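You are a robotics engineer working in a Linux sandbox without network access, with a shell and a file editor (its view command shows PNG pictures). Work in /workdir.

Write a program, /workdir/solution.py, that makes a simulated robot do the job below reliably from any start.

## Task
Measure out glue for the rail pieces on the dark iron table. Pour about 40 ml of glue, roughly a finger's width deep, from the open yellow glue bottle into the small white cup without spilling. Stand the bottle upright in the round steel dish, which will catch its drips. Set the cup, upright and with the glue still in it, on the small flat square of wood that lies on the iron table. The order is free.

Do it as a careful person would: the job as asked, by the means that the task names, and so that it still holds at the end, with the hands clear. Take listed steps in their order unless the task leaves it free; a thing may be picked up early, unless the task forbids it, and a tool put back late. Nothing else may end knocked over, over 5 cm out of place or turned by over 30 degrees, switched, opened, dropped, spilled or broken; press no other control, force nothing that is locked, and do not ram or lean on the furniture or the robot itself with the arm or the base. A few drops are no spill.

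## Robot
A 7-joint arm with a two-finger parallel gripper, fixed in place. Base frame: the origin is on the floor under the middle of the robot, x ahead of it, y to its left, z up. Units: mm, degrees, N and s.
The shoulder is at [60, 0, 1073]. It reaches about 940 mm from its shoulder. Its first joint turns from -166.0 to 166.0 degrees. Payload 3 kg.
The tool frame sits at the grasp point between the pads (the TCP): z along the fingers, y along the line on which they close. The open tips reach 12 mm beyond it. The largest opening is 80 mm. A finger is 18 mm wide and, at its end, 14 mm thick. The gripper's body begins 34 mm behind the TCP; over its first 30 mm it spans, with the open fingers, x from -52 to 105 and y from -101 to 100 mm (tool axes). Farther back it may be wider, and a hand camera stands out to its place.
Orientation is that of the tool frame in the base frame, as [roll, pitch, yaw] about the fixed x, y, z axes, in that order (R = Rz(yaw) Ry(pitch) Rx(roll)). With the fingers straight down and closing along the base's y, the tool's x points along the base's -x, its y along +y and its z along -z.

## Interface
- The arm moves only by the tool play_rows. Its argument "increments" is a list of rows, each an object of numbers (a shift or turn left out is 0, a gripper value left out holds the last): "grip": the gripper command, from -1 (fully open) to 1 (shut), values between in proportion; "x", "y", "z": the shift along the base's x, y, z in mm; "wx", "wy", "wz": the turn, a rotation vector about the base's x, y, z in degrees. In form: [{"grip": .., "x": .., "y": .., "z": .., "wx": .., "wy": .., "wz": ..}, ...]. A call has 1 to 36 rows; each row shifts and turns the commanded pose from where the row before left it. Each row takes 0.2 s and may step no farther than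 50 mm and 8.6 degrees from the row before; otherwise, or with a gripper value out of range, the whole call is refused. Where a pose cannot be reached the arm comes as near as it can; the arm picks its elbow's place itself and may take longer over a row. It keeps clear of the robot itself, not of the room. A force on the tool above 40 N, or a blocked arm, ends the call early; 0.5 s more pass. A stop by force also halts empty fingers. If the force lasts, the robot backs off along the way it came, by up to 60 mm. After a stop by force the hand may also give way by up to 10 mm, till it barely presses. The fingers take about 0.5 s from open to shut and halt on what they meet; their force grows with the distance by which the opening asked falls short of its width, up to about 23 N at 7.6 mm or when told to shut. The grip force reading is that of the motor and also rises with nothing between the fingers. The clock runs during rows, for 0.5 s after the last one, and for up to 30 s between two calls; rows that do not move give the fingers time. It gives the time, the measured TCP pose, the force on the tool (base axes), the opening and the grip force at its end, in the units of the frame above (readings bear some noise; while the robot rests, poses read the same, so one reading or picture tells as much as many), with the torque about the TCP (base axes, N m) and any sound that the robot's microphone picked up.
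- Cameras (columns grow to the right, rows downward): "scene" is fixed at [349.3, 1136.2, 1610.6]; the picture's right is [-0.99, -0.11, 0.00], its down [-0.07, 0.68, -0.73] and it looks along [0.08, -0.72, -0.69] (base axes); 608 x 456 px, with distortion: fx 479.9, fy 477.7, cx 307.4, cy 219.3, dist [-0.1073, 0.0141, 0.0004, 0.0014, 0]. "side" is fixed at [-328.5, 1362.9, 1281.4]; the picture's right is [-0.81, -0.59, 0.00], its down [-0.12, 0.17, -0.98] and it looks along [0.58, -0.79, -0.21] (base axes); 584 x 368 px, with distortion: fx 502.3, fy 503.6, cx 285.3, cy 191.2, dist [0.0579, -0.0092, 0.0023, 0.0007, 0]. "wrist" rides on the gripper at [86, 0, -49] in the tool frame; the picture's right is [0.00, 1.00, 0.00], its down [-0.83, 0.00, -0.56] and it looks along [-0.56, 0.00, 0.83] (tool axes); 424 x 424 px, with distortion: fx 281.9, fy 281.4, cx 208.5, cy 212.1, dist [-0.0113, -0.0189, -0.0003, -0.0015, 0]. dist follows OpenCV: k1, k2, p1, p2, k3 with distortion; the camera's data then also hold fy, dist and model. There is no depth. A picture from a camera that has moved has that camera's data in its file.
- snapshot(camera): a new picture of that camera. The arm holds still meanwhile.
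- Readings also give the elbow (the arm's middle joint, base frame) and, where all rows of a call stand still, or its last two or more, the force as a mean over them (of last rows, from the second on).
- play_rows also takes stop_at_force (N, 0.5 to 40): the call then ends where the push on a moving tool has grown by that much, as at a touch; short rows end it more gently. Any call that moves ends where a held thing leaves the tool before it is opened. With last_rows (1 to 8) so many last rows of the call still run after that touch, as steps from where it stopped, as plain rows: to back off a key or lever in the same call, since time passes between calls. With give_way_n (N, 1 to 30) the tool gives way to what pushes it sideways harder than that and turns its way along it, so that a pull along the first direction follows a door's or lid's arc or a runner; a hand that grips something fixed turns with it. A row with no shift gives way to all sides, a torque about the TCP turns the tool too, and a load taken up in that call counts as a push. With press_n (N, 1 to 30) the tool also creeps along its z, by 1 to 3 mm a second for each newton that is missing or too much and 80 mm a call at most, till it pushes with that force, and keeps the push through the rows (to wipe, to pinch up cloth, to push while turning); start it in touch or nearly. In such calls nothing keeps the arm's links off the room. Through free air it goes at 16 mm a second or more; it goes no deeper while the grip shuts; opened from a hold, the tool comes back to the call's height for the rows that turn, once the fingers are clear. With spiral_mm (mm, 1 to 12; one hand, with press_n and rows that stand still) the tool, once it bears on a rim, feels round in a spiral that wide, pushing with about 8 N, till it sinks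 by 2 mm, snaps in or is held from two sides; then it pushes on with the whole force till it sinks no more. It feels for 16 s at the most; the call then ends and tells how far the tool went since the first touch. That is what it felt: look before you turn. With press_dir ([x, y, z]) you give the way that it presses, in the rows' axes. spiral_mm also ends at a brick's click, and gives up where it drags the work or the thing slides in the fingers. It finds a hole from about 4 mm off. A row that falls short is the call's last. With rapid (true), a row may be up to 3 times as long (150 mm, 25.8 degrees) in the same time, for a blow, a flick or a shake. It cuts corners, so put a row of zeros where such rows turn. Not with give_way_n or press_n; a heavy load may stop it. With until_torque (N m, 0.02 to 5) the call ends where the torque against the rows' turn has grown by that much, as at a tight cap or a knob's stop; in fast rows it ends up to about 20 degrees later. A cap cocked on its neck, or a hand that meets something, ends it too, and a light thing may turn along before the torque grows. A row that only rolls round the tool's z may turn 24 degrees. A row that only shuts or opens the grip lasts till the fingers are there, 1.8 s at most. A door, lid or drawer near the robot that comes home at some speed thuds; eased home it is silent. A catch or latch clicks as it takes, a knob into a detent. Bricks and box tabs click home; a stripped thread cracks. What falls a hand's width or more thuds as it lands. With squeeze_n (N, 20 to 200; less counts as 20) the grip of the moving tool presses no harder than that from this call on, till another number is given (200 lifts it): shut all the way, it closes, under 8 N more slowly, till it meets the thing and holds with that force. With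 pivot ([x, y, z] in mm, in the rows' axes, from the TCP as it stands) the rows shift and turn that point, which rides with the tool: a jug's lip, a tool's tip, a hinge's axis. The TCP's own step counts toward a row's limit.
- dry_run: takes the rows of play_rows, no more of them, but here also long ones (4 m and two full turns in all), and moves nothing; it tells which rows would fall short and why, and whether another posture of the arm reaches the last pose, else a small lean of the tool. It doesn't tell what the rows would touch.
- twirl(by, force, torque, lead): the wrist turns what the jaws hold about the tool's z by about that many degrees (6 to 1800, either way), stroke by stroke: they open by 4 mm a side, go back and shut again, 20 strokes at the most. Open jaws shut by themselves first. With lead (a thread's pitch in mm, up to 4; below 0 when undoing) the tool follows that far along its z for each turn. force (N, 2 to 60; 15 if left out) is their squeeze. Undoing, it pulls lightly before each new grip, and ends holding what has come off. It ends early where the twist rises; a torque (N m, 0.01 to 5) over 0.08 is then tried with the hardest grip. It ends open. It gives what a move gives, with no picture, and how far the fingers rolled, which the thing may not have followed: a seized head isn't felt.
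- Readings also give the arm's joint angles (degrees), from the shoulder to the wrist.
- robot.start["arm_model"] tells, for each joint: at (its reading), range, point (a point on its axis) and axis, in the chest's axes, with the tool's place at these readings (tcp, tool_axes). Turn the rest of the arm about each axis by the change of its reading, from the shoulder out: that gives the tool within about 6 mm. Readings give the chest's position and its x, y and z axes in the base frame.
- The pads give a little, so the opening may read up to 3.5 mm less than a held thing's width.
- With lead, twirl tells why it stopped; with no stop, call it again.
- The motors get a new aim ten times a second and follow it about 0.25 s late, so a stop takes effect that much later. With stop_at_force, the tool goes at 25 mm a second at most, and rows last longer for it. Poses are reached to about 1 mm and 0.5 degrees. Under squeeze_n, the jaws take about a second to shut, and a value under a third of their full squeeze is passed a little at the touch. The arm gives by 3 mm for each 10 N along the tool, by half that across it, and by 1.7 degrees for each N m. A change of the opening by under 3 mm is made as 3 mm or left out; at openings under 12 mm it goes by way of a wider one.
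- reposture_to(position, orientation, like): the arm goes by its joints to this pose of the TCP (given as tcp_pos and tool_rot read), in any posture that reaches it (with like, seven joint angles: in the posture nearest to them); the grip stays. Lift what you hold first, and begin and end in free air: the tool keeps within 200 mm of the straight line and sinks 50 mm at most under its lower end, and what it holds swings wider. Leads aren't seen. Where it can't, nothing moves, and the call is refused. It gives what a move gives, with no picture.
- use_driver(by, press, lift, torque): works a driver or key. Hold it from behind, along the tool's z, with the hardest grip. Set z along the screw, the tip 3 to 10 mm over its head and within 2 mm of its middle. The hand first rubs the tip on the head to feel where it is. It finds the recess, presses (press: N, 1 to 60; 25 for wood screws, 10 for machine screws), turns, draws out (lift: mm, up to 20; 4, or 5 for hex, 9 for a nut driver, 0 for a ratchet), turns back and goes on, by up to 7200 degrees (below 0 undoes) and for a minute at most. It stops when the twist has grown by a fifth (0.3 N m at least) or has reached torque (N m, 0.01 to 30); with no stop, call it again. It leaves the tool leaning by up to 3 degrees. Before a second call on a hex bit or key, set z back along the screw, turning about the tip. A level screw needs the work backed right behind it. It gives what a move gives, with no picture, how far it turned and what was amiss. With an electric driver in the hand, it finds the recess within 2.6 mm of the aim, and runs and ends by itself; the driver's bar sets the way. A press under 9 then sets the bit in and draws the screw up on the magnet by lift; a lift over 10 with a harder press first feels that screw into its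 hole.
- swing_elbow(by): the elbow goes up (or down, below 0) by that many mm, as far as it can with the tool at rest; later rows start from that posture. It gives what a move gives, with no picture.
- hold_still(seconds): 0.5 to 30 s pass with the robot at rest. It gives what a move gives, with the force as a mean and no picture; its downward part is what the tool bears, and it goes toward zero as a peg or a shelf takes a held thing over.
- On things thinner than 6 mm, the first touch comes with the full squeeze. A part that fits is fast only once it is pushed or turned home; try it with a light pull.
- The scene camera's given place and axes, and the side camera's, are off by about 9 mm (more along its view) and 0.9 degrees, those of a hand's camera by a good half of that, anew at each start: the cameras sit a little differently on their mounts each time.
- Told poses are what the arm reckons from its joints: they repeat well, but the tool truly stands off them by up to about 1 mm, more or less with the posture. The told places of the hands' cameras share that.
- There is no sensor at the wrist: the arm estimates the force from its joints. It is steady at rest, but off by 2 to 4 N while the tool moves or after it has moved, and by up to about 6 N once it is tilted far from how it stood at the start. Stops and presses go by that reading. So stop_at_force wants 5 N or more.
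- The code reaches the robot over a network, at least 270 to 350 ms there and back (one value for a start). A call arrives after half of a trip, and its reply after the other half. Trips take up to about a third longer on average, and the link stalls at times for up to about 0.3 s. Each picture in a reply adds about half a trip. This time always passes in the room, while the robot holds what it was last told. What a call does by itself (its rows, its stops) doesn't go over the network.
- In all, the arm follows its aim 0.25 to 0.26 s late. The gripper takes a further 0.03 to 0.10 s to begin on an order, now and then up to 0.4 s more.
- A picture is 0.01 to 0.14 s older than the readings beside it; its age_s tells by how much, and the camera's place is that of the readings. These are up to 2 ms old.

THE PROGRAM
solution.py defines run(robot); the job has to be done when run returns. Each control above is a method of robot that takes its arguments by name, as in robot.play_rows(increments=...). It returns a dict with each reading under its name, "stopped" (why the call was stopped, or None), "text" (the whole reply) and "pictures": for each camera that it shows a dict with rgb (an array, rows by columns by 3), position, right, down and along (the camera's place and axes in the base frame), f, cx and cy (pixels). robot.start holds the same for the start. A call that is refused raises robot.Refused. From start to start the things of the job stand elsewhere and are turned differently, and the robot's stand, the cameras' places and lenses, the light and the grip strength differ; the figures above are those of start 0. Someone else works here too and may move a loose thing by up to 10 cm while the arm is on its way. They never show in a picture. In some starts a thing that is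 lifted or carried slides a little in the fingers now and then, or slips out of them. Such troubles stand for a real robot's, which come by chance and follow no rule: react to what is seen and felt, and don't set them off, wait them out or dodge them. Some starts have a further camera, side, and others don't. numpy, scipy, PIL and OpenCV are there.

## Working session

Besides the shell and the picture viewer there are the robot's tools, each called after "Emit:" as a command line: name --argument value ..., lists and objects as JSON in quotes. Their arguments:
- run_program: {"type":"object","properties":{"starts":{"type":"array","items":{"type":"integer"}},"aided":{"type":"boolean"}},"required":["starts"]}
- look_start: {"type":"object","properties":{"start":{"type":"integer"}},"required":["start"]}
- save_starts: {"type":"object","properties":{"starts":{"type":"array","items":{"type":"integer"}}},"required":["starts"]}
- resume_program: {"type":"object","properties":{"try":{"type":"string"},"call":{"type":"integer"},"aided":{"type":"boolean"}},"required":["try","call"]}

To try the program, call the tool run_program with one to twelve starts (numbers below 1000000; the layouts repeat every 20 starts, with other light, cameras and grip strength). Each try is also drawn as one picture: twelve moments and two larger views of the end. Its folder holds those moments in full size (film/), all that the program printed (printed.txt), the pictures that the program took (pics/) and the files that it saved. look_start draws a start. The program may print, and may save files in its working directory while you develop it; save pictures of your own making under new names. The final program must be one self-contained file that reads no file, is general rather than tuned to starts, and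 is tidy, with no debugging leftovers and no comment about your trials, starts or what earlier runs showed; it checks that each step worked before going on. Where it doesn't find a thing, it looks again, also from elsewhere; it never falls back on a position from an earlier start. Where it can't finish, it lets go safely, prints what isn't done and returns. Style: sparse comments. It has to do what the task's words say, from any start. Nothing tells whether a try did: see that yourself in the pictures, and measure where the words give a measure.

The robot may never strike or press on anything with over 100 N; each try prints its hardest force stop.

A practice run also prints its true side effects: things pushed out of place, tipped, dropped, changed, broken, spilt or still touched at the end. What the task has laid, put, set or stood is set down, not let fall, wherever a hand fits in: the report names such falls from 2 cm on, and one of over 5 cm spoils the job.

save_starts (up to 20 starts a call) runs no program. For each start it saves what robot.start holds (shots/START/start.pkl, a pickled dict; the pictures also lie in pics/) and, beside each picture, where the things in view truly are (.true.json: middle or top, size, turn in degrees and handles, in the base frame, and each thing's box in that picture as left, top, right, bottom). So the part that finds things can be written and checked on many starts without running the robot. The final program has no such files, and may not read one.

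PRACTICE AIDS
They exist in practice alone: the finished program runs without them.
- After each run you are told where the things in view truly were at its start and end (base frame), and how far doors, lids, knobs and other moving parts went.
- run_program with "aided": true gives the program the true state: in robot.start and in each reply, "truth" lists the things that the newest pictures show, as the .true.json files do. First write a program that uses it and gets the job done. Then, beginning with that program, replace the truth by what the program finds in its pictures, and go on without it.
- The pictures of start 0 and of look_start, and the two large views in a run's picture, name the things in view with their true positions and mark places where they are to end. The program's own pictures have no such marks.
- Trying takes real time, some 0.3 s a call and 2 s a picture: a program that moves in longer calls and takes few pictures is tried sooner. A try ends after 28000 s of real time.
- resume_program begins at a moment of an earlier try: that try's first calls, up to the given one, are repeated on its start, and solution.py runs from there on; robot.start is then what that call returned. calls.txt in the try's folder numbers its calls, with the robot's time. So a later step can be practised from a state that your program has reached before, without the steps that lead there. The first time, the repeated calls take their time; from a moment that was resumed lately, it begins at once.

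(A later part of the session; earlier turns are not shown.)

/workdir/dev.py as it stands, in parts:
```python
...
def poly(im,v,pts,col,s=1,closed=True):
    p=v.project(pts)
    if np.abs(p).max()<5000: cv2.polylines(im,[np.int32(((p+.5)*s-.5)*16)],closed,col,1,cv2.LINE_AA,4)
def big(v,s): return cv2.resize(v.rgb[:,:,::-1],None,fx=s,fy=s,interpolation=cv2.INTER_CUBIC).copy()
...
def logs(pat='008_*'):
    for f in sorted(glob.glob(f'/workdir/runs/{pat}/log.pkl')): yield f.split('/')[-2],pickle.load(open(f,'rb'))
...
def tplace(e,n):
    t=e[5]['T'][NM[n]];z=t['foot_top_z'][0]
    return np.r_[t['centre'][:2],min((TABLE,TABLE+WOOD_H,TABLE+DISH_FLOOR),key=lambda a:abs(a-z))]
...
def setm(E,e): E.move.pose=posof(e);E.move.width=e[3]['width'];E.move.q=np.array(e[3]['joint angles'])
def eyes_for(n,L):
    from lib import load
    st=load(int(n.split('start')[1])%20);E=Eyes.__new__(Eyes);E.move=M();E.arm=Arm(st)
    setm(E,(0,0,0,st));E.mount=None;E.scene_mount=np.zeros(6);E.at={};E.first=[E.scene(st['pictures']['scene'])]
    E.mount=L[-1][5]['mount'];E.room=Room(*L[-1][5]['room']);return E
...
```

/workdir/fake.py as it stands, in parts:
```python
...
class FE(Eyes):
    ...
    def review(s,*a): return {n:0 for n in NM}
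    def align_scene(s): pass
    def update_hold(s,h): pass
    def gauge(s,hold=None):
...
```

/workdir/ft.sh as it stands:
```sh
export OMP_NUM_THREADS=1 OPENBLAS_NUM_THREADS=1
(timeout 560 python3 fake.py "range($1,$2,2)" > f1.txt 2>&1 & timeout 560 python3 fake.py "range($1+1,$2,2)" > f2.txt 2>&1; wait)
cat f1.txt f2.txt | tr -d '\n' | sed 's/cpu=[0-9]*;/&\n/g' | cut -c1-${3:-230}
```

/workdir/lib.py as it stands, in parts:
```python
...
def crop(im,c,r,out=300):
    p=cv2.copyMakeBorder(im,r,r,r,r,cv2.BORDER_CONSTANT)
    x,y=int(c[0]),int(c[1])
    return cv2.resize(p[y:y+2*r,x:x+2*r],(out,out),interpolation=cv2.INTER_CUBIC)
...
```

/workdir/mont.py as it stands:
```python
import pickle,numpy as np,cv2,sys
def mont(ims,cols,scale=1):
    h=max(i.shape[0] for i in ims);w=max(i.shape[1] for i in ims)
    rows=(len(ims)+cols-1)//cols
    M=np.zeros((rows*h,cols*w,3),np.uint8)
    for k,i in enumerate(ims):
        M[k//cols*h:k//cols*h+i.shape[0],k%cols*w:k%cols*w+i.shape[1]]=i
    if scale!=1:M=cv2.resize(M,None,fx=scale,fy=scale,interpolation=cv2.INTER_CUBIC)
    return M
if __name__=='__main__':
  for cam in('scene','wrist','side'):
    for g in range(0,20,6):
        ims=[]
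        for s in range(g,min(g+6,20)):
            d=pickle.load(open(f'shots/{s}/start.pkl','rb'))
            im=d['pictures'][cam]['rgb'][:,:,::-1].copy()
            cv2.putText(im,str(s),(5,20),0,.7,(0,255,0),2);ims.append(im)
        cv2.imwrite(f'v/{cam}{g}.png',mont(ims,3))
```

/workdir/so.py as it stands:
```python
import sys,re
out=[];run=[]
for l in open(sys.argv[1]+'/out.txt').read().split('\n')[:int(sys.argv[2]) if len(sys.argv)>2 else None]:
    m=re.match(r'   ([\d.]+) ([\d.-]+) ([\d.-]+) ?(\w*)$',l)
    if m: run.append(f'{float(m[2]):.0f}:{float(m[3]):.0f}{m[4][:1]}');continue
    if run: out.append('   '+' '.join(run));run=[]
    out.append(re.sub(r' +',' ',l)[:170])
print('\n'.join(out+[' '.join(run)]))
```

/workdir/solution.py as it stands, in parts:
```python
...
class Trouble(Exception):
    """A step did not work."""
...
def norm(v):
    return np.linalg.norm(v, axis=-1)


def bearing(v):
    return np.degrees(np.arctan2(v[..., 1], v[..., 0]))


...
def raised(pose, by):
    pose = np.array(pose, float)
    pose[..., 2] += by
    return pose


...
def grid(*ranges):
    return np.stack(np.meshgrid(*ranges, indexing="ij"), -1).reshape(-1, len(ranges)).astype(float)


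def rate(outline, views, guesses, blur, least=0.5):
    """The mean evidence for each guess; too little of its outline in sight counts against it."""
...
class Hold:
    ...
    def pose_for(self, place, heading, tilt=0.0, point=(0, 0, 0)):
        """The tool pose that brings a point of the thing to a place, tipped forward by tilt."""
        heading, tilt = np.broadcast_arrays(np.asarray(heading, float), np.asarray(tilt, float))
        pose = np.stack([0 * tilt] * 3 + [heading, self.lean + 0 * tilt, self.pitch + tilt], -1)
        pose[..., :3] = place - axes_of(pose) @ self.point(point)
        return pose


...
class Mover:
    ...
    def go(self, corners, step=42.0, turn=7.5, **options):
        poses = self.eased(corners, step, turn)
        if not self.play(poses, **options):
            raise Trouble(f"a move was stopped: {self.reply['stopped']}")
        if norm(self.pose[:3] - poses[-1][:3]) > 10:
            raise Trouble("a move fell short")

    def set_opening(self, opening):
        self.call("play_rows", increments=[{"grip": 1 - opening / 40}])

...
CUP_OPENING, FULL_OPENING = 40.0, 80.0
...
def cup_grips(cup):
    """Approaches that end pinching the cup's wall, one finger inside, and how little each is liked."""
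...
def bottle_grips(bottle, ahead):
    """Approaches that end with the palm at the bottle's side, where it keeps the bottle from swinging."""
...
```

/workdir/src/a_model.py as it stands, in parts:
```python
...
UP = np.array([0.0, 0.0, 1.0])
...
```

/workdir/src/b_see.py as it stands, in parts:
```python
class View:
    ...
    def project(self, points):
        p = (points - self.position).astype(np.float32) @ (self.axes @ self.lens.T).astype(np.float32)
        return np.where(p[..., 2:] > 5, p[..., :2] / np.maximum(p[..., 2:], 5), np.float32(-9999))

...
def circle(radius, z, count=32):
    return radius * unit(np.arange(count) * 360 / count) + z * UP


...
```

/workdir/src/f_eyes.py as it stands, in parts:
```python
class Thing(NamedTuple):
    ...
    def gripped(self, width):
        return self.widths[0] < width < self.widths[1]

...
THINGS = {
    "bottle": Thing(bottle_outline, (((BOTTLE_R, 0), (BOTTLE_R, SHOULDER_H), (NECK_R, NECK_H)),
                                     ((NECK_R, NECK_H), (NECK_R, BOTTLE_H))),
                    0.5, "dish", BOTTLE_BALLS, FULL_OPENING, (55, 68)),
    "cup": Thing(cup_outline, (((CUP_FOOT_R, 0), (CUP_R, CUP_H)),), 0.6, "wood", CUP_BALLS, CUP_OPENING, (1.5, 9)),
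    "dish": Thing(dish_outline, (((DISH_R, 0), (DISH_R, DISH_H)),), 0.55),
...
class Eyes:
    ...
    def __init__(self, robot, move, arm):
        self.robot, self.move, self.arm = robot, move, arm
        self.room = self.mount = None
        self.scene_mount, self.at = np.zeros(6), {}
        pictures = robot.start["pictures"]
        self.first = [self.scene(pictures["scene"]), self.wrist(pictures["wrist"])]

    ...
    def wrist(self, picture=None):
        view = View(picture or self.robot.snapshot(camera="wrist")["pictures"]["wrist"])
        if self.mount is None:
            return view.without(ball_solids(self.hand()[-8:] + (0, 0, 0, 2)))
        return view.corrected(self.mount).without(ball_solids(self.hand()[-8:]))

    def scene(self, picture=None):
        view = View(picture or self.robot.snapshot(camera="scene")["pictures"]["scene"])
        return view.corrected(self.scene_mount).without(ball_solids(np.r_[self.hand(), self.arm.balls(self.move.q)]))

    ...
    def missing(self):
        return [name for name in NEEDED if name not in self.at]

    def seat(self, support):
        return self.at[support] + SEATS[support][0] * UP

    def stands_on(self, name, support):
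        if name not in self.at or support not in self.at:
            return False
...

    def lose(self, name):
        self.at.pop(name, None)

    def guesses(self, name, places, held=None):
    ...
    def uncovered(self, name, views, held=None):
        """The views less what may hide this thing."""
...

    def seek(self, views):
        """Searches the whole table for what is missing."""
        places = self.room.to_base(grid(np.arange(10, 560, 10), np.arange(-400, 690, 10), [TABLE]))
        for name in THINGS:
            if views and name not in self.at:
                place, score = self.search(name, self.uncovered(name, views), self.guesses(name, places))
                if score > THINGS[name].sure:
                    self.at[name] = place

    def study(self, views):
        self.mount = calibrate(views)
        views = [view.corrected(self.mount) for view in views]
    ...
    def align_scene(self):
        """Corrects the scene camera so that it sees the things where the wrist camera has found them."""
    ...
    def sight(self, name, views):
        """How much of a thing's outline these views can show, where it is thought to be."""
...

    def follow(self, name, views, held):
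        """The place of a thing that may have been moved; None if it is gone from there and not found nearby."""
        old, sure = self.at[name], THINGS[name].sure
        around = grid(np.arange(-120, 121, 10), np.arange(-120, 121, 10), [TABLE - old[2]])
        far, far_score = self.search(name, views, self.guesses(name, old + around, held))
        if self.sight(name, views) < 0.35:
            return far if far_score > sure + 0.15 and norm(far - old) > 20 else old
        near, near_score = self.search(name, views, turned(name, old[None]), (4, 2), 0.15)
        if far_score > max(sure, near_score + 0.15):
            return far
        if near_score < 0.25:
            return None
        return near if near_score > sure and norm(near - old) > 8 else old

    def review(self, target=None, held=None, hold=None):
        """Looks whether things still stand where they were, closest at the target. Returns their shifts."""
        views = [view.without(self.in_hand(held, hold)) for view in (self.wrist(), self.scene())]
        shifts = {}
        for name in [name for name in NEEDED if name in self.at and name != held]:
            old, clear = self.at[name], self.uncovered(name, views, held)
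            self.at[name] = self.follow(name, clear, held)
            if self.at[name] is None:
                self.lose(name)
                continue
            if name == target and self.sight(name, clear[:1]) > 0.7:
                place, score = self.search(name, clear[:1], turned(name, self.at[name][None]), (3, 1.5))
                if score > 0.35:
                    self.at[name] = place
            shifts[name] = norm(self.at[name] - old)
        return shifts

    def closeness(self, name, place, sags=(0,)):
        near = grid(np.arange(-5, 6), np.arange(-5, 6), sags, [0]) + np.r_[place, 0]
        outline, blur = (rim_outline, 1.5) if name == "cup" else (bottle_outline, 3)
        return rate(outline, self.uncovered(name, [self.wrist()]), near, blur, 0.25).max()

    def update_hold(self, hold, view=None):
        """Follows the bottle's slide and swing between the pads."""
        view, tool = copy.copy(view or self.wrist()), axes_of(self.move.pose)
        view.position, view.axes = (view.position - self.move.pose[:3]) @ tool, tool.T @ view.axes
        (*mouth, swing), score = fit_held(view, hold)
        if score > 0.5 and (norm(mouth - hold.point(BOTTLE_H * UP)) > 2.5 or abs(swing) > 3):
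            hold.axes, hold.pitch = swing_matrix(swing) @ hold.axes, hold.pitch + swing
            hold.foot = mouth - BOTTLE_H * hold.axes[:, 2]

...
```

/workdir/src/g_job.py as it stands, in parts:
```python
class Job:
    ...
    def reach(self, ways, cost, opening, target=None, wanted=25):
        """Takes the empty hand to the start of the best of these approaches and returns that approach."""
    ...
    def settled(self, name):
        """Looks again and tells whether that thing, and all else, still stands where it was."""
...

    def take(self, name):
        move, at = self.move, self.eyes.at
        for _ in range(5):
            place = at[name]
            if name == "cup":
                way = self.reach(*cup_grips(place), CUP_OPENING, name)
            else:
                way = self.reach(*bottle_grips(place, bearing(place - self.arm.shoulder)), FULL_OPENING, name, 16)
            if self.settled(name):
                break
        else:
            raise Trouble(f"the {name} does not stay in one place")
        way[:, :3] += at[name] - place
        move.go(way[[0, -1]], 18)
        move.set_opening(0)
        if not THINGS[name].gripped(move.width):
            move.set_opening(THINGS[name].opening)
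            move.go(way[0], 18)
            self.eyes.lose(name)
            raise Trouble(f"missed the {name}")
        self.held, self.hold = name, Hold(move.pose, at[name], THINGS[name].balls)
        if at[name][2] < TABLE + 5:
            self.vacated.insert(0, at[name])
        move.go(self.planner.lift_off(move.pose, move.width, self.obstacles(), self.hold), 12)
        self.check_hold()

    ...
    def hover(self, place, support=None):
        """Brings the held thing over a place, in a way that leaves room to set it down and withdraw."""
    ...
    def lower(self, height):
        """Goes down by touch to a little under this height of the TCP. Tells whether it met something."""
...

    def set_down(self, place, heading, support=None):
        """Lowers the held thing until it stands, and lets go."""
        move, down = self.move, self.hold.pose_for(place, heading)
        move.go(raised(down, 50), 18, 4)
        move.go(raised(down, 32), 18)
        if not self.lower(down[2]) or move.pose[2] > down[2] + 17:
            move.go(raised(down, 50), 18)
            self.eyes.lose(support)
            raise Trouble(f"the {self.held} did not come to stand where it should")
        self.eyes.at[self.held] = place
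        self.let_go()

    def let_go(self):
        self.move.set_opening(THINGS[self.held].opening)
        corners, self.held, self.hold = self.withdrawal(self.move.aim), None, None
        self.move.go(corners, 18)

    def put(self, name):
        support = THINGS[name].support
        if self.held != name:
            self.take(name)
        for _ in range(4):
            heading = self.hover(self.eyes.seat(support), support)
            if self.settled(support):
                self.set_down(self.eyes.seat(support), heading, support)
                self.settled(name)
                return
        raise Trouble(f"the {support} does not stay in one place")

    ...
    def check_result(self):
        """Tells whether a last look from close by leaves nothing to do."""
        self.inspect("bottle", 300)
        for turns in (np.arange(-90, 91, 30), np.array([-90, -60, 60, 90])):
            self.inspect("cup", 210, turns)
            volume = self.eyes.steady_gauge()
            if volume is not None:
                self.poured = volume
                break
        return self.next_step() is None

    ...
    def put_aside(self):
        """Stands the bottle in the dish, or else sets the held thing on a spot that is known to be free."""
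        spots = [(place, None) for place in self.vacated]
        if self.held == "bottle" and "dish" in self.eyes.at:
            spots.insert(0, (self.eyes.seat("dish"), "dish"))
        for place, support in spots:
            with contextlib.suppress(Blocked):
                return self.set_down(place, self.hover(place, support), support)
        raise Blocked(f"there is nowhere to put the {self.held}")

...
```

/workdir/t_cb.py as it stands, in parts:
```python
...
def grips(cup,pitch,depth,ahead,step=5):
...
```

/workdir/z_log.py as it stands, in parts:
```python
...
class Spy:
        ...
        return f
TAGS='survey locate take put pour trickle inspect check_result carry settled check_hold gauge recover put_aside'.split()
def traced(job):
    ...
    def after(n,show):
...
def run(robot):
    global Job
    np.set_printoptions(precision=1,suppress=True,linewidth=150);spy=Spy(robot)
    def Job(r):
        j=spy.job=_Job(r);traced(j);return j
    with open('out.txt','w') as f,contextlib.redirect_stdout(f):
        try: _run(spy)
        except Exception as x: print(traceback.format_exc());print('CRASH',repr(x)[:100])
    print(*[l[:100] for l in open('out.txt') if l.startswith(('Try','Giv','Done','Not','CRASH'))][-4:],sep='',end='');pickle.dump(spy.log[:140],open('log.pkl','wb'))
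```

```bash
cd /workdir; python - <<'E'
p='src/f_eyes.py';s=open(p).read()
a=s.index('    def closeness');b=s.index('    def update_hold')
s=s[:a]+'''    def confirms(self, name):
        """Tells whether the cup or the bottle, now close to the fingers, is still in its place."""
        near = grid(np.arange(-5, 6), np.arange(-5, 6), [0], [0]) + np.r_[self.at[name], 0]
        outline, blur, least = (rim_outline, 1.5, 0.4) if name == "cup" else (bottle_outline, 3, 0.22)
        self.score = rate(outline, self.uncovered(name, [self.wrist()]), near, blur, 0.25).max()
        return self.score > least

'''+s[b:]
s=s.replace('''        self.scene_mount, self.at = np.zeros(6), {}
''','''        self.scene_mount, self.at, self.last_at, self.false_alarms = np.zeros(6), {}, {}, 0
''')
s=s.replace('''        self.at.pop(name, None)
''','''        if name in self.at:
            self.last_at[name] = self.at.pop(name)
''')
s=s.replace('''                    self.at[name] = place

    def study''','''                    self.at[name] = place
                    self.false_alarms += norm(place - self.last_at.get(name, 0)) < 10

    def study''')
s=s.replace("if self.sight(name, views) < 0.35:","if self.sight(name, views) < 0.35 + 0.5 * self.false_alarms:")
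s=s.replace('''            old, clear = self.at[name], self.uncovered(name, views, held)
            self.at[name] = self.follow(name, clear, held)
            if self.at[name] is None:
                self.lose(name)
                continue
''','''            if name == "wood" and held == "bottle" and self.stands_on("cup", "wood"):
                continue
            old, clear = self.at[name], self.uncovered(name, views, held)
            place = self.follow(name, clear, held)
            if place is None:
                self.lose(name)
                continue
            self.at[name] = place
''')
open(p,'w').write(s)

p='src/g_job.py';s=open(p).read()
a=s.index('    def take(');b=s.index('        self.held, self.hold = name, Hold')
s=s[:a]+'''    def close_in(self, name, way, wary):
        """Follows an approach, looking at each step, and grips. Backs out unless the thing is in the fingers."""
        move, eyes = self.move, self.eyes
        for pose in way[1:]:
            move.go(pose, 18)
            if wary and not eyes.confirms(name):
                break
        else:
            move.set_opening(0)
            if THINGS[name].gripped(move.width) and (not wary or eyes.confirms(name)):
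                return True
            move.set_opening(THINGS[name].opening)
        move.go(way[0], 18)
        return False

    def take(self, name):
        move, at, failures = self.move, self.eyes.at, 0
        for _ in range(6):
            place = at[name]
            if name == "cup":
                way = self.reach(*cup_grips(place), CUP_OPENING, name)
            else:
                way = self.reach(*bottle_grips(place, bearing(place - self.arm.shoulder)), FULL_OPENING, name, 16)
            if self.settled(name):
                way[:, :3] += at[name] - place
                if self.close_in(name, way, failures < 2):
                    break
                failures += self.settled(name)
        else:
            self.eyes.lose(name)
            raise Trouble(f"could not grip the {name}")
'''+s[b:]
a=s.index('    def set_down(');b=s.index('    def let_go')
s=s[:a]+'''    def set_down(self, place, heading, support=None):
        """Lowers the held thing and lets go if it stands as it should. Tells whether it did."""
        move, down = self.move, self.hold.pose_for(place, heading)
        for height in (50, 32):
            move.go(raised(down, height), 18, 4)
            if support and not self.settled(support):
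                return False
        stands = self.lower(down[2]) and move.pose[2] < down[2] + 17
        moved = support and self.eyes.review(support, self.held, self.hold).get(support, np.inf) > 9
        if stands and not moved:
            self.eyes.at[self.held] = place
            self.let_go()
            return True
        move.go(raised(down, 50), 18)
        if not moved or self.eyes.missing():
            self.eyes.lose(support)
            raise Trouble(f"the {self.held} did not come to stand where it should")
        return False

'''+s[b:]
s=s.replace('''            heading = self.hover(self.eyes.seat(support), support)
            if self.settled(support):
                self.set_down(self.eyes.seat(support), heading, support)
                self.settled(name)
''','''            seat = self.eyes.seat(support)
            if self.set_down(seat, self.hover(seat, support), support):
                self.settled(name)
''')
s=s.replace('''                return self.set_down(place, self.hover(place, support), support)
''','''                if self.set_down(place, self.hover(place, support), support):
                    return
''')
s=s.replace('''            if volume is not None:
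                self.poured = volume
                break
''','''            if volume is not None and volume > self.poured - 10:
                break
        if volume is not None:
            self.poured = volume
''')
open(p,'w').write(s)
p='z_log.py';s=open(p).read()
s=s.replace("    old={}\n","    after('confirms',lambda r,*a:print(f'   {job.move.time} {job.move.pose[2]-860:.1f} {E.score*100:.1f}','' if r else 'NO'))\n    old={}\n").replace("TAGS='survey","TAGS='close_in set_down survey").replace("spy.log[:140]","spy.log[:160]")
open(p,'w').write(s)
p='fake.py';s=open(p).read()
s=s.replace("    def align_scene(s): pass","    def align_scene(s): pass\n    def confirms(s,n): return True")
open(p,'w').write(s)
E
sed -i 's/E.at={};E.first/E.at={};E.last_at={};E.false_alarms=0;E.first/' dev.py
bash ft.sh 0 4 200; cat src/*.py z_log.py > solution.py; rm -rf runs/*/pics
```

```text
0 v 5 puc tac po tab Rpub [] t=136 cpu=2;
2 v 5 puc tac po tab pub [] t=134 cpu=2;
1 v 5 puc tac po tab Rpub [] t=133 cpu=2;
3 v 5 puc tac po tab pub [] t=136 cpu=2;
```

Emit:
run_program --starts '[10,13,15,16,17,18]' --aided true

```text
start 10: the program ran to its end; ended at 203 s after 159 calls; force stops 0; side effects: none; picture: runs/010_start10/film.png
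truly, at the start (base frame, mm): glue bottle middle [694.0, -248.0, 944.0], turned -100.0 degrees; glue cup middle [659.0, -69.0, 886.0], turned 154.0 degrees; steel parts dish middle [721.0, 109.0, 881.0], turned 29.0 degrees; rail offcut middle [554.0, 49.0, 870.0], turned -30.0 degrees; red nozzle cover middle [560.0, -387.0, 907.0], turned 45.0 degrees
truly, at the end (base frame, mm): glue bottle middle [719.0, 114.0, 958.0], turned -98.0 degrees; glue cup middle [553.0, 49.0, 906.0], turned 154.0 degrees; steel parts dish middle [721.0, 109.0, 881.0], turned 29.0 degrees; rail offcut middle [554.0, 49.0, 870.0], turned -30.0 degrees; fence lock lever middle [285.0, 6.0, 777.0], turned to -0.0 degrees (shut 0.0, open 75.0); wax sponge middle [905.0, 56.0, 876.0]; oil jar lid middle [849.0, -120.0, 865.0], turned 45.0 degrees
truly, parts that move: upper right bar clamp tail stop slides from -337 (shut) to 180 (open) mm: 0 at the start, 0 to 0 on the way, 0 at the end; fence slides from -920 (shut) to 570 (open) mm: 0 at the start, 0 to 0 on the way, 0 at the end; upper right bar clamp pull pin slides from 0 (shut) to 7 (open) mm: -0 at the start, -0 to -0 on the way, -0 at the end; middle bar clamp pull pin slides from 0 (shut) to 7 (open) mm: -0 at the start, -0 to -0 on the way, -0 at the end; fence lock lever turns from 0 (shut) to 75 (open) degrees: -0 at the start, -0 to -0 on the way, -0 at the end; middle bar clamp tail stop slides from -337 (shut) to 180 (open) mm: 0 at the start, 0 to 0 on the way, 0 at the end
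Done, with about 39 ml in the cup.

start 13: the program ran to its end; ended at 196 s after 151 calls; force stops 0; side effects: none; picture: runs/010_start13/film.png
truly, at the start (base frame, mm): glue bottle middle [769.0, 306.0, 944.0], turned -156.0 degrees; glue cup middle [590.0, 429.0, 886.0], turned 94.0 degrees; steel parts dish middle [470.0, 604.0, 881.0], turned -146.0 degrees; rail offcut middle [446.0, 338.0, 870.0], turned 52.0 degrees; fence lock lever middle [247.0, 206.0, 777.0], turned to -0.0 degrees (shut 0.0, open 75.0)
truly, at the end (base frame, mm): glue bottle middle [469.0, 604.0, 958.0], turned -173.0 degrees; glue cup middle [446.0, 337.0, 906.0], turned 94.0 degrees; steel parts dish middle [470.0, 604.0, 881.0], turned -146.0 degrees; rail offcut middle [446.0, 338.0, 870.0], turned 52.0 degrees; fence lock lever middle [247.0, 206.0, 777.0], turned to -0.0 degrees (shut 0.0, open 75.0); oil jar lid middle [735.0, 515.0, 865.0], turned 90.0 degrees; fence middle [749.0, 206.0, 891.0], slid to 0.0 (shut -920.0, open 570.0)
truly, parts that move: fence lock lever turns from 0 (shut) to 75 (open) degrees: -0 at the start, -0 to -0 on the way, -0 at the end; upper right bar clamp tail stop slides from -337 (shut) to 180 (open) mm: 0 at the start, 0 to 0 on the way, 0 at the end; fence slides from -920 (shut) to 570 (open) mm: 0 at the start, 0 to 0 on the way, 0 at the end; upper right bar clamp pull pin slides from 0 (shut) to 7 (open) mm: -0 at the start, -0 to -0 on the way, -0 at the end; middle bar clamp pull pin slides from 0 (shut) to 7 (open) mm: -0 at the start, -0 to -0 on the way, -0 at the end; middle bar clamp tail stop slides from -337 (shut) to 180 (open) mm: 0 at the start, 0 to 0 on the way, 0 at the end
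Done, with about 44 ml in the cup.

start 15: the program ran to its end; ended at 294 s after 220 calls; force stops 0; side effects: none; picture: runs/010_start15/film.png
truly, at the start (base frame, mm): glue bottle middle [706.0, -255.0, 944.0], turned -151.0 degrees; glue cup middle [642.0, -124.0, 886.0], turned 144.0 degrees; steel parts dish middle [695.0, 120.0, 881.0], turned 37.0 degrees; rail offcut middle [485.0, -16.0, 870.0], turned -36.0 degrees
truly, at the end (base frame, mm): glue bottle middle [694.0, 120.0, 958.0], turned 135.0 degrees; glue cup middle [486.0, -14.0, 906.0], turned 145.0 degrees; steel parts dish middle [695.0, 120.0, 881.0], turned 37.0 degrees; rail offcut middle [485.0, -16.0, 870.0], turned -36.0 degrees; fence lock lever middle [285.0, 6.0, 777.0], turned to -0.0 degrees (shut 0.0, open 75.0)
truly, parts that move: upper right bar clamp tail stop slides from -337 (shut) to 180 (open) mm: 0 at the start, 0 to 0 on the way, 0 at the end; fence slides from -920 (shut) to 570 (open) mm: 0 at the start, 0 to 0 on the way, 0 at the end; upper right bar clamp pull pin slides from 0 (shut) to 7 (open) mm: -0 at the start, -0 to -0 on the way, -0 at the end; middle bar clamp pull pin slides from 0 (shut) to 7 (open) mm: -0 at the start, -0 to -0 on the way, -0 at the end; fence lock lever turns from 0 (shut) to 75 (open) degrees: -0 at the start, -0 to -0 on the way, -0 at the end; middle bar clamp tail stop slides from -337 (shut) to 180 (open) mm: 0 at the start, 0 to 0 on the way, 0 at the end
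Done, with about 39 ml in the cup.

start 16: the program ran to its end; ended at 234 s after 175 calls; force stops 1, the hardest at 53 N; side effects: none; picture: runs/010_start16/film.png
truly, at the start (base frame, mm): glue bottle middle [322.0, 783.0, 944.0], turned -111.0 degrees; glue cup middle [212.0, 651.0, 886.0], turned -83.0 degrees; steel parts dish middle [-11.0, 697.0, 881.0], turned 131.0 degrees; rail offcut middle [89.0, 540.0, 870.0], turned 38.0 degrees; red nozzle cover middle [387.0, 561.0, 907.0], turned 135.0 degrees; nozzle cap middle [387.0, 561.0, 886.0], turned 135.0 degrees; fence middle [348.0, 640.0, 891.0], slid to 0.0 (shut -920.0, open 570.0)
truly, at the end (base frame, mm): glue bottle middle [13.0, 693.0, 958.0], turned 6.0 degrees; glue cup middle [88.0, 543.0, 906.0], turned -80.0 degrees; steel parts dish middle [-11.0, 697.0, 881.0], turned 131.0 degrees; rail offcut middle [89.0, 540.0, 870.0], turned 37.0 degrees; fence middle [348.0, 640.0, 891.0], slid to 0.0 (shut -920.0, open 570.0); red nozzle cover middle [387.0, 561.0, 907.0], turned 135.0 degrees; oil jar lid middle [120.0, 849.0, 865.0], turned 135.0 degrees; fence lock lever middle [-6.0, 285.0, 777.0], turned to -0.0 degrees (shut 0.0, open 75.0); jar of finishing oil middle [180.0, 923.0, 903.0], turned 135.0 degrees; upper right bar clamp pull pin middle [325.0, 910.0, 934.0], slid to -0.0 (shut 0.0, open 7.0); upper right bar clamp tail stop middle [331.0, 917.0, 986.0], slid to 0.0 (shut -337.0, open 180.0); oil brush middle [103.0, 951.0, 868.0], turned -137.0 degrees; wax sponge middle [-57.0, 905.0, 876.0]
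truly, parts that move: fence slides from -920 (shut) to 570 (open) mm: 0 at the start, 0 to 0 on the way, 0 at the end; upper right bar clamp tail stop slides from -337 (shut) to 180 (open) mm: 0 at the start, 0 to 0 on the way, 0 at the end; upper right bar clamp pull pin slides from 0 (shut) to 7 (open) mm: -0 at the start, -0 to -0 on the way, -0 at the end; middle bar clamp pull pin slides from 0 (shut) to 7 (open) mm: -0 at the start, -0 to -0 on the way, -0 at the end; fence lock lever turns from 0 (shut) to 75 (open) degrees: -0 at the start, -0 to -0 on the way, -0 at the end; middle bar clamp tail stop slides from -337 (shut) to 180 (open) mm: 0 at the start, 0 to 0 on the way, 0 at the end; right bar clamp pull pin slides from 0 (shut) to 7 (open) mm: -0 at the start, -0 to -0 on the way, -0 at the end; right bar clamp tail stop slides from -337 (shut) to 180 (open) mm: 0 at the start, 0 to 0 on the way, 0 at the end
Trying again: lost sight of the bottle.
Trying again: a move was stopped: stopped in row 28: the force on the tool passed its limit at 53 N Trying again: lost sight of the bottle.
Done, with about 43 ml in the cup.

start 17: the program ran to its end; ended at 221 s after 180 calls; force stops 0; side effects: none; picture: runs/010_start17/film.png
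truly, at the start (base frame, mm): glue bottle middle [748.0, -303.0, 944.0], turned 73.0 degrees; glue cup middle [709.0, -145.0, 886.0], turned 0.0 degrees; steel parts dish middle [685.0, 119.0, 881.0], turned 100.0 degrees; rail offcut middle [564.0, -71.0, 870.0], turned 59.0 degrees; red nozzle cover middle [560.0, -387.0, 907.0], turned 45.0 degrees; nozzle cap middle [560.0, -387.0, 886.0], turned 45.0 degrees
truly, at the end (base frame, mm): glue bottle middle [684.0, 120.0, 958.0], turned 146.0 degrees; glue cup middle [567.0, -68.0, 906.0], turned -19.0 degrees; steel parts dish middle [685.0, 119.0, 881.0], turned 100.0 degrees; rail offcut middle [564.0, -71.0, 870.0], turned 59.0 degrees; fence middle [640.0, -348.0, 891.0], slid to 0.0 (shut -920.0, open 570.0); oil jar lid middle [849.0, -120.0, 865.0], turned 45.0 degrees; jar of finishing oil middle [923.0, -181.0, 903.0], turned 45.0 degrees; wax sponge middle [905.0, 56.0, 876.0]; oil brush middle [951.0, -103.0, 868.0], turned 133.0 degrees; upper right bar clamp tail stop middle [917.0, -331.0, 986.0], slid to 0.0 (shut -337.0, open 180.0); upper right bar clamp pull pin middle [910.0, -325.0, 934.0], slid to -0.0 (shut 0.0, open 7.0); fence lock lever middle [285.0, 6.0, 777.0], turned to -0.0 degrees (shut 0.0, open 75.0)
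truly, parts that move: upper right bar clamp tail stop slides from -337 (shut) to 180 (open) mm: 0 at the start, 0 to 0 on the way, 0 at the end; fence slides from -920 (shut) to 570 (open) mm: 0 at the start, 0 to 0 on the way, 0 at the end; upper right bar clamp pull pin slides from 0 (shut) to 7 (open) mm: -0 at the start, -0 to -0 on the way, -0 at the end; middle bar clamp pull pin slides from 0 (shut) to 7 (open) mm: -0 at the start, -0 to -0 on the way, -0 at the end; fence lock lever turns from 0 (shut) to 75 (open) degrees: -0 at the start, -0 to -0 on the way, -0 at the end; right bar clamp pull pin slides from 0 (shut) to 7 (open) mm: -0 at the start, -0 to -0 on the way, -0 at the end; right bar clamp tail stop slides from -337 (shut) to 180 (open) mm: 0 at the start, 0 to 0 on the way, 0 at the end; middle bar clamp tail stop slides from -337 (shut) to 180 (open) mm: 0 at the start, 0 to 0 on the way, 0 at the end
Done, with about 44 ml in the cup.

start 18: the program ran to its end; ended at 188 s after 155 calls; force stops 0; side effects: none; picture: runs/010_start18/film.png
truly, at the start (base frame, mm): glue bottle middle [770.0, -312.0, 944.0], turned 21.0 degrees; glue cup middle [730.0, -201.0, 886.0], turned 129.0 degrees; steel parts dish middle [692.0, 45.0, 881.0], turned 110.0 degrees; rail offcut middle [543.0, -74.0, 870.0], turned 165.0 degrees; red nozzle cover middle [561.0, -387.0, 907.0], turned 45.0 degrees; nozzle cap middle [561.0, -387.0, 886.0], turned 45.0 degrees; fence middle [640.0, -348.0, 891.0], slid to 0.0 (shut -920.0, open 570.0)
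truly, at the end (base frame, mm): glue bottle middle [690.0, 44.0, 958.0], turned 113.0 degrees; glue cup middle [547.0, -72.0, 906.0], turned 157.0 degrees; steel parts dish middle [692.0, 45.0, 881.0], turned 110.0 degrees; rail offcut middle [543.0, -74.0, 870.0], turned 165.0 degrees; fence middle [640.0, -348.0, 891.0], slid to 0.0 (shut -920.0, open 570.0); oil jar lid middle [849.0, -120.0, 865.0], turned 45.0 degrees; fence lock lever middle [285.0, 6.0, 777.0], turned to -0.0 degrees (shut 0.0, open 75.0); jar of finishing oil middle [923.0, -180.0, 903.0], turned 45.0 degrees; upper right bar clamp pull pin middle [910.0, -325.0, 934.0], slid to -0.0 (shut 0.0, open 7.0); upper right bar clamp tail stop middle [917.0, -331.0, 986.0], slid to 0.0 (shut -337.0, open 180.0); oil brush middle [951.0, -103.0, 868.0], turned 133.0 degrees; wax sponge middle [905.0, 57.0, 876.0]
truly, parts that move: fence slides from -920 (shut) to 570 (open) mm: 0 at the start, 0 to 0 on the way, 0 at the end; upper right bar clamp tail stop slides from -337 (shut) to 180 (open) mm: 0 at the start, 0 to 0 on the way, 0 at the end; upper right bar clamp pull pin slides from 0 (shut) to 7 (open) mm: -0 at the start, -0 to -0 on the way, -0 at the end; middle bar clamp pull pin slides from 0 (shut) to 7 (open) mm: -0 at the start, -0 to -0 on the way, -0 at the end; middle bar clamp tail stop slides from -337 (shut) to 180 (open) mm: 0 at the start, 0 to 0 on the way, 0 at the end; fence lock lever turns from 0 (shut) to 75 (open) degrees: -0 at the start, -0 to -0 on the way, -0 at the end
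Done, with about 42 ml in the cup.
```

```bash
cd /workdir; cp solution.py keep_010.py; python so.py runs/010_start16 | sed 's/ 5[0-9]:0//g; s/ 6[0-4]:0//g'| cut -c1-260; for s in 10 13 15 17 18; do echo "== $s"; python so.py runs/010_start$s | grep -E '[0-9]:[0-9]|MOVED' | sed 's/ 5[0-9]:0//g; s/ 6[0-9]:0//g' | tr '\n' '|'; echo; done
```

```text
 seek 5 b[1. 0. 0.] c[0. 1. 0.] d[ 1. -0. 0.] w[-1. 2. 0.] True
24.1 put cup [ 288. 570. 1224. -66. -0. 68.] 79.9 0.0
24.1 take cup [ 288. 570. 1224. -66. -0. 68.] 79.9 0.0
 rev {} b[1. 0. 0.] c[0. 1. 0.] d[ 1. -0. 0.] w[-1. 2. 0.]
   98:100 84:98 70:98 56:93 42:79 43:89
45.3 hover wood [180. 643. 917. -64. 8. 85.] 4.6 40.3
49.6 set_down wood [ 56. 526. 973. -64. 8. 85.] 4.6 40.2
 rev {} b[1. 0. 0.] d[ 1. -0. 0.] w[-1. 2. 0.]
 rev {} b[1. 0. 0.] d[ 1. -0. 0.] w[-1. 2. 0.]
 stop 58.6 stopped in row 19: the force on the tool changed by as much [55.8, 526.9, 923.3] 4.6 [-1.2, -0.4, -0.3]
 rev {} b[1. 0. 0.] d[ 1. -0. 0.] w[-1. 2. 0.]
 rev {'c': 2} b[1. 0. 0.] c[-0. 1. 0.] d[ 1. -0. 0.] w[-1. 2. 0.]
63.3 pour [ 48. 527. 994. -64. 9. 85.] 39.6 0.0
63.3 take bottle [ 48. 527. 994. -64. 9. 85.] 39.6 0.0
 rev {'b': 1} b[2. 1. 0.] c[-0. 1. 0.] d[ 1. -0. 0.] w[-1. 2. 0.]
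   151:79 142:79 132:82 122:81 112:59 112:63
 hold [-118.8 0.6 45.2] 19.6
 rev {} c[-0. 1. 0.] d[ 1. -0. 0.] w[-1. 2. 0.]
  
105.2 trickle [ 130. 571. 1050. -144. -0. 69.] 61.7 39.4
  
 hold [-122.2 -0.8 35.7] 16.0
  
 hold [-120.3 -0.4 47. ] 20.0
  
 hold [-117.9 -0.2 55.7] 23.2
   66:0
 hold [-117. -0.4 53.1] 23.1
   67:0 69:0 70:0 72:0 74:0 75:5 76:12 76:16 76:19 76:24 76:24 76:28 77:32 77:35 77:40
 hold [-121.2 -0.2 41.7] 18.8
   67:43 67:40
 hold [-115.8 -0.4 53.7] 23.6
   67:42
166.7 put bottle [ 164. 598. 1083. -144. -0. 24.] 61.7 39.2
166.7 hover dish [ 164. 598. 1083. -144. -0. 24.] 61.7 39.2
170.6 set_down dish [ -6. 697. 1052. 180. -0. 23.] 61.7 40.2
 rev {} c[0. 0. 0.] d[ 1. -0. 0.] w[-1. 2. 0.]
 rev {} c[0. 0. 0.] d[ 1. -0. 0.] w[-1. 2. 0.]
 stop 180.0 stopped in row 18: the force on the tool changed by as much [-6.4, 696.7, 1004.5] 61.4 [-0.8, 1.5, 0.9]
 rev {} c[0. 0. 0.] d[1. 1. 0.] w[-1. 2. 0.]
 rev {} c[0. 0. 0.] d[1. 1. 0.] w[-1. 2. 0.]
Trying again: lost sight of the bottle.
 seek 2 c[0. 0. 0.] d[1. 1. 0.] w[-1. 2. 0.] True
 seek 3 c[0. 0. 0.] d[1. 1. 0.] w[-1. 2. 0.] b[-72. 194. -14.] True
197.7 put bottle [ 296. 569. 1224. -65. -0. 68.] 79.9 0.0
197.7 take bottle [ 296. 569. 1224. -65. -0. 68.] 79.9 0.0
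 stop 204.8 stopped in row 28: the force on the tool passed its limit at [-61.8, 800.4, 1040.5] 79.9 [-1.7, 1.0, 0.1]
Trying again: a move was stopped: stopped in row 28: the force on the tool passed its limit at 53 N (the readings are from after the stop); the commanded pose is now the 
206.4 put bottle [ -67. 787. 1058. 70. -4. 18.] 79.9 0.0
206.4 take bottle [ -67. 787. 1058. 70. -4. 18.] 79.9 0.0
 MOVED glue bottle [7.0, 697.0, 958.0] [13.0, 693.0, 958.0] 0 208.6
 rev {} c[0. 0. 0.] d[ 1. -0. 0.] w[-1. 2. 0.]
Trying again: lost sight of the bottle.
 seek 2 c[0. 0. 0.] d[ 1. -0. 0.] w[-1. 2. 0.] b[-1. 2. 0.] True
223.2 inspect bottle [ 137. 597. 1208. -120. 0. 80.] 79.9 0.1
 rev {'b': 3} c[0. 0. 0.] d[ 1. -0. 0.] w[-1. 2. 0.] b[-4. 2. 0.]
227.8 inspect cup [ 126. 694. 1142. 180. 0. 36.] 79.9 0.0
 rev {'c': 1} c[0. 1. 0.] d[ 1. -0. 0.] w[-1. 2. 0.] b[-4. 2. 0.]
   0:42 0:44 0:43
Done, with about 43 ml in the cup.


== 10
 MOVED glue cup [659.0, -69.0, 886.0] [567.0, -63.0, 886.0] 0 32.9|   99:6N|   98:91 85:84 70:80 56:74 42:75 43:82|   139:86 129:87 119:88 109:85 100:70 99:70|   50:-1 70:0 71:1 72:8 72:11 72:16 72:18 72:18 73:19 74:19 74:24 75:28 76:32 76:35 76:39 66:40 66:40 66:39|   0:39 0:39 0:38|
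== 13
   96:99 83:99 68:96 55:96 41:70 42:53|   140:80 130:80 120:79 110:80 100:68 101:66|   50:-1 52:-1 53:-1 70:4 70:11 70:16 70:18 70:18 71:18 72:20 72:24 73:28 73:29 73:32 74:34 74:37 75:40 65:43 65:44 65:44|   0:43 0:44 0:44|
== 15
   97:94 83:90 69:91 55:82 41:67 43:60|   138:87 128:87 119:86 109:71 99:65 99:66|  |   70:0 71:1 72:2 72:7 73:8 74:9 74:10 75:19 75:20 75:21 75:20 76:21 77:20 77:30 78:33 78:38 68:38 68:39 68:39|   0:33 0:33 0:34|   154:57 144:57 135:56 125:49 115:68 116:65|   50:38|   71:38 72:38 72:39 73:39 74:40 64:38 64:38 64:38|   0:39 0:39 0:39|
== 17
 MOVED glue cup [709.0, -145.0, 886.0] [773.0, -80.0, 886.0] 0 33.2|   98:5N|   98:100 84:99 70:97 56:94 42:57 44:82|   150:77 140:78 131:79 121:83 111:64 112:63|  |  |   71:0 72:0 74:0 75:0 77:0 78:0 80:2 80:7 81:13 81:17 81:18 81:18 82:18 82:24 83:26 83:28 83:28 84:28 85:35 85:40 75:47 75:47 75:47|   0:44 0:45 0:43|
== 18
   96:99 82:99 68:97 54:96 41:86| MOVED glue cup [730.0, -201.0, 886.0] [733.0, -199.0, 887.0] 2 42.8|   43:79|   149:80 139:80 129:81 120:81 110:70 110:70|  |   70:0 71:0 72:0 74:1 75:6 75:11 75:13 75:13 76:14 77:14 78:14 78:33 78:30 78:34 78:37 79:42 69:37 69:37 69:38|   0:42 0:42 0:42|
```

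```bash
cd /workdir; cat > t_v.py <<'E'
from dev import *
from lib import crop
n,L=next(logs('010_start16'));E=eyes_for(n,L);E.scene_mount=L[-1][5]['sm'];ims=[]
I=[i for i,e in enumerate(L) if e[3]['time_s']>179 and e[3]['time_s']<199]
for i in I:
    e=L[i];setm(E,e);v=E.wrist(e[2]) if e[1]=='wrist' else E.scene(e[2]);t=e[5]['T'][B];print(i,e[0],e[1],t['centre'],t['tilt'])
    v.rgb=np.where(v.seen[...,None],v.rgb,(v.rgb*.7).astype(np.uint8));im=big(v,1);p=tplace(e,'bottle')
    for q,c in((p,(0,255,0)),(np.array([-65,891,860.]),(0,0,255))):
        for r,h in((32,0),(32,135),(16,168)): poly(im,v,q+circle(r,h),c)
    ims.append(im if e[1]=='wrist' else crop(im,v.project(p+80*UP),100,424))
ims=ims[:8]
while len(ims)<8: ims.append(ims[0]*0)
cv2.imwrite('v/a.png',np.vstack([np.hstack(ims[i:i+4]) for i in (0,4)]))
E
python t_v.py
```

```text
72 put/set_down wrist [-2.0, 697.0, 960.0] 6
73 put/set_down scene [-2.0, 697.0, 960.0] 6
74 put/settled wrist [7.0, 697.0, 958.0] 0
75 put/settled scene [7.0, 697.0, 958.0] 0
76 locate wrist [7.0, 697.0, 958.0] 0
77 locate wrist [7.0, 697.0, 958.0] 0
78 locate wrist [7.0, 697.0, 958.0] 0
```

View /workdir/v/a.png

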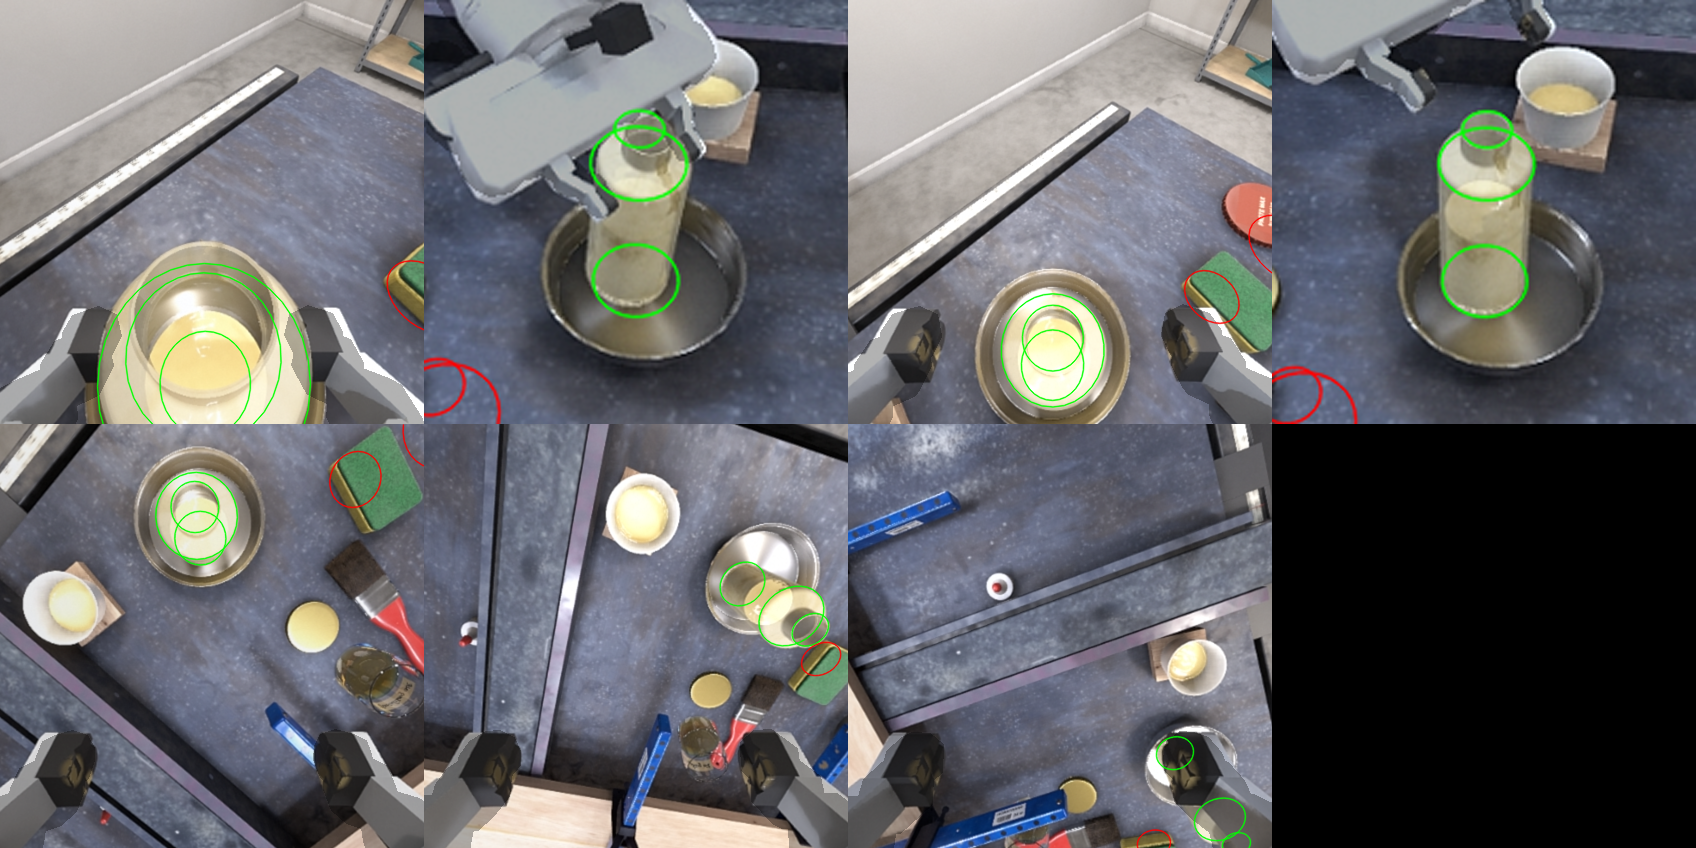

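```bash
cd /workdir; ls; wc -l src/*.py; ls runs
```

```text
__pycache__
ba.py
ba14.pkl
carve.py
dev.py
exp1.py
exp2.py
exp3.py
f.txt
f1.txt
f2.txt
fake.py
ft.sh
keep_010.py
kin.py
lay.pkl
lib.py
meas.py
mont.py
ortho.py
ov.py
pics
runs
shots
showlog.py
sm.pkl
so.py
solution.py
src
start0
surv.pkl
t_bind.py
t_cb.py
t_close.py
t_cup.py
t_dbg.py
t_g2.py
t_gauge.py
t_held.py
t_lay.py
t_prep.py
t_reg.py
t_rev.py
t_seek.py
t_v.py
tab.py
v
vol.py
wire.py
z_aided.py
z_log.py
  225 src/a_model.py
  205 src/b_see.py
  145 src/bb_things.py
  109 src/c_plan.py
   75 src/d_move.py
   59 src/e_grasp.py
  235 src/f_eyes.py
  408 src/g_job.py
 1461 total
008_start0
008_start12
008_start2
008_start3
008_start4
008_start5
008_start6
008_start7
009_start10
009_start11
009_start13
009_start5
009_start8
009_start9
010_start10
010_start13
010_start15
010_start16
010_start17
010_start18
```

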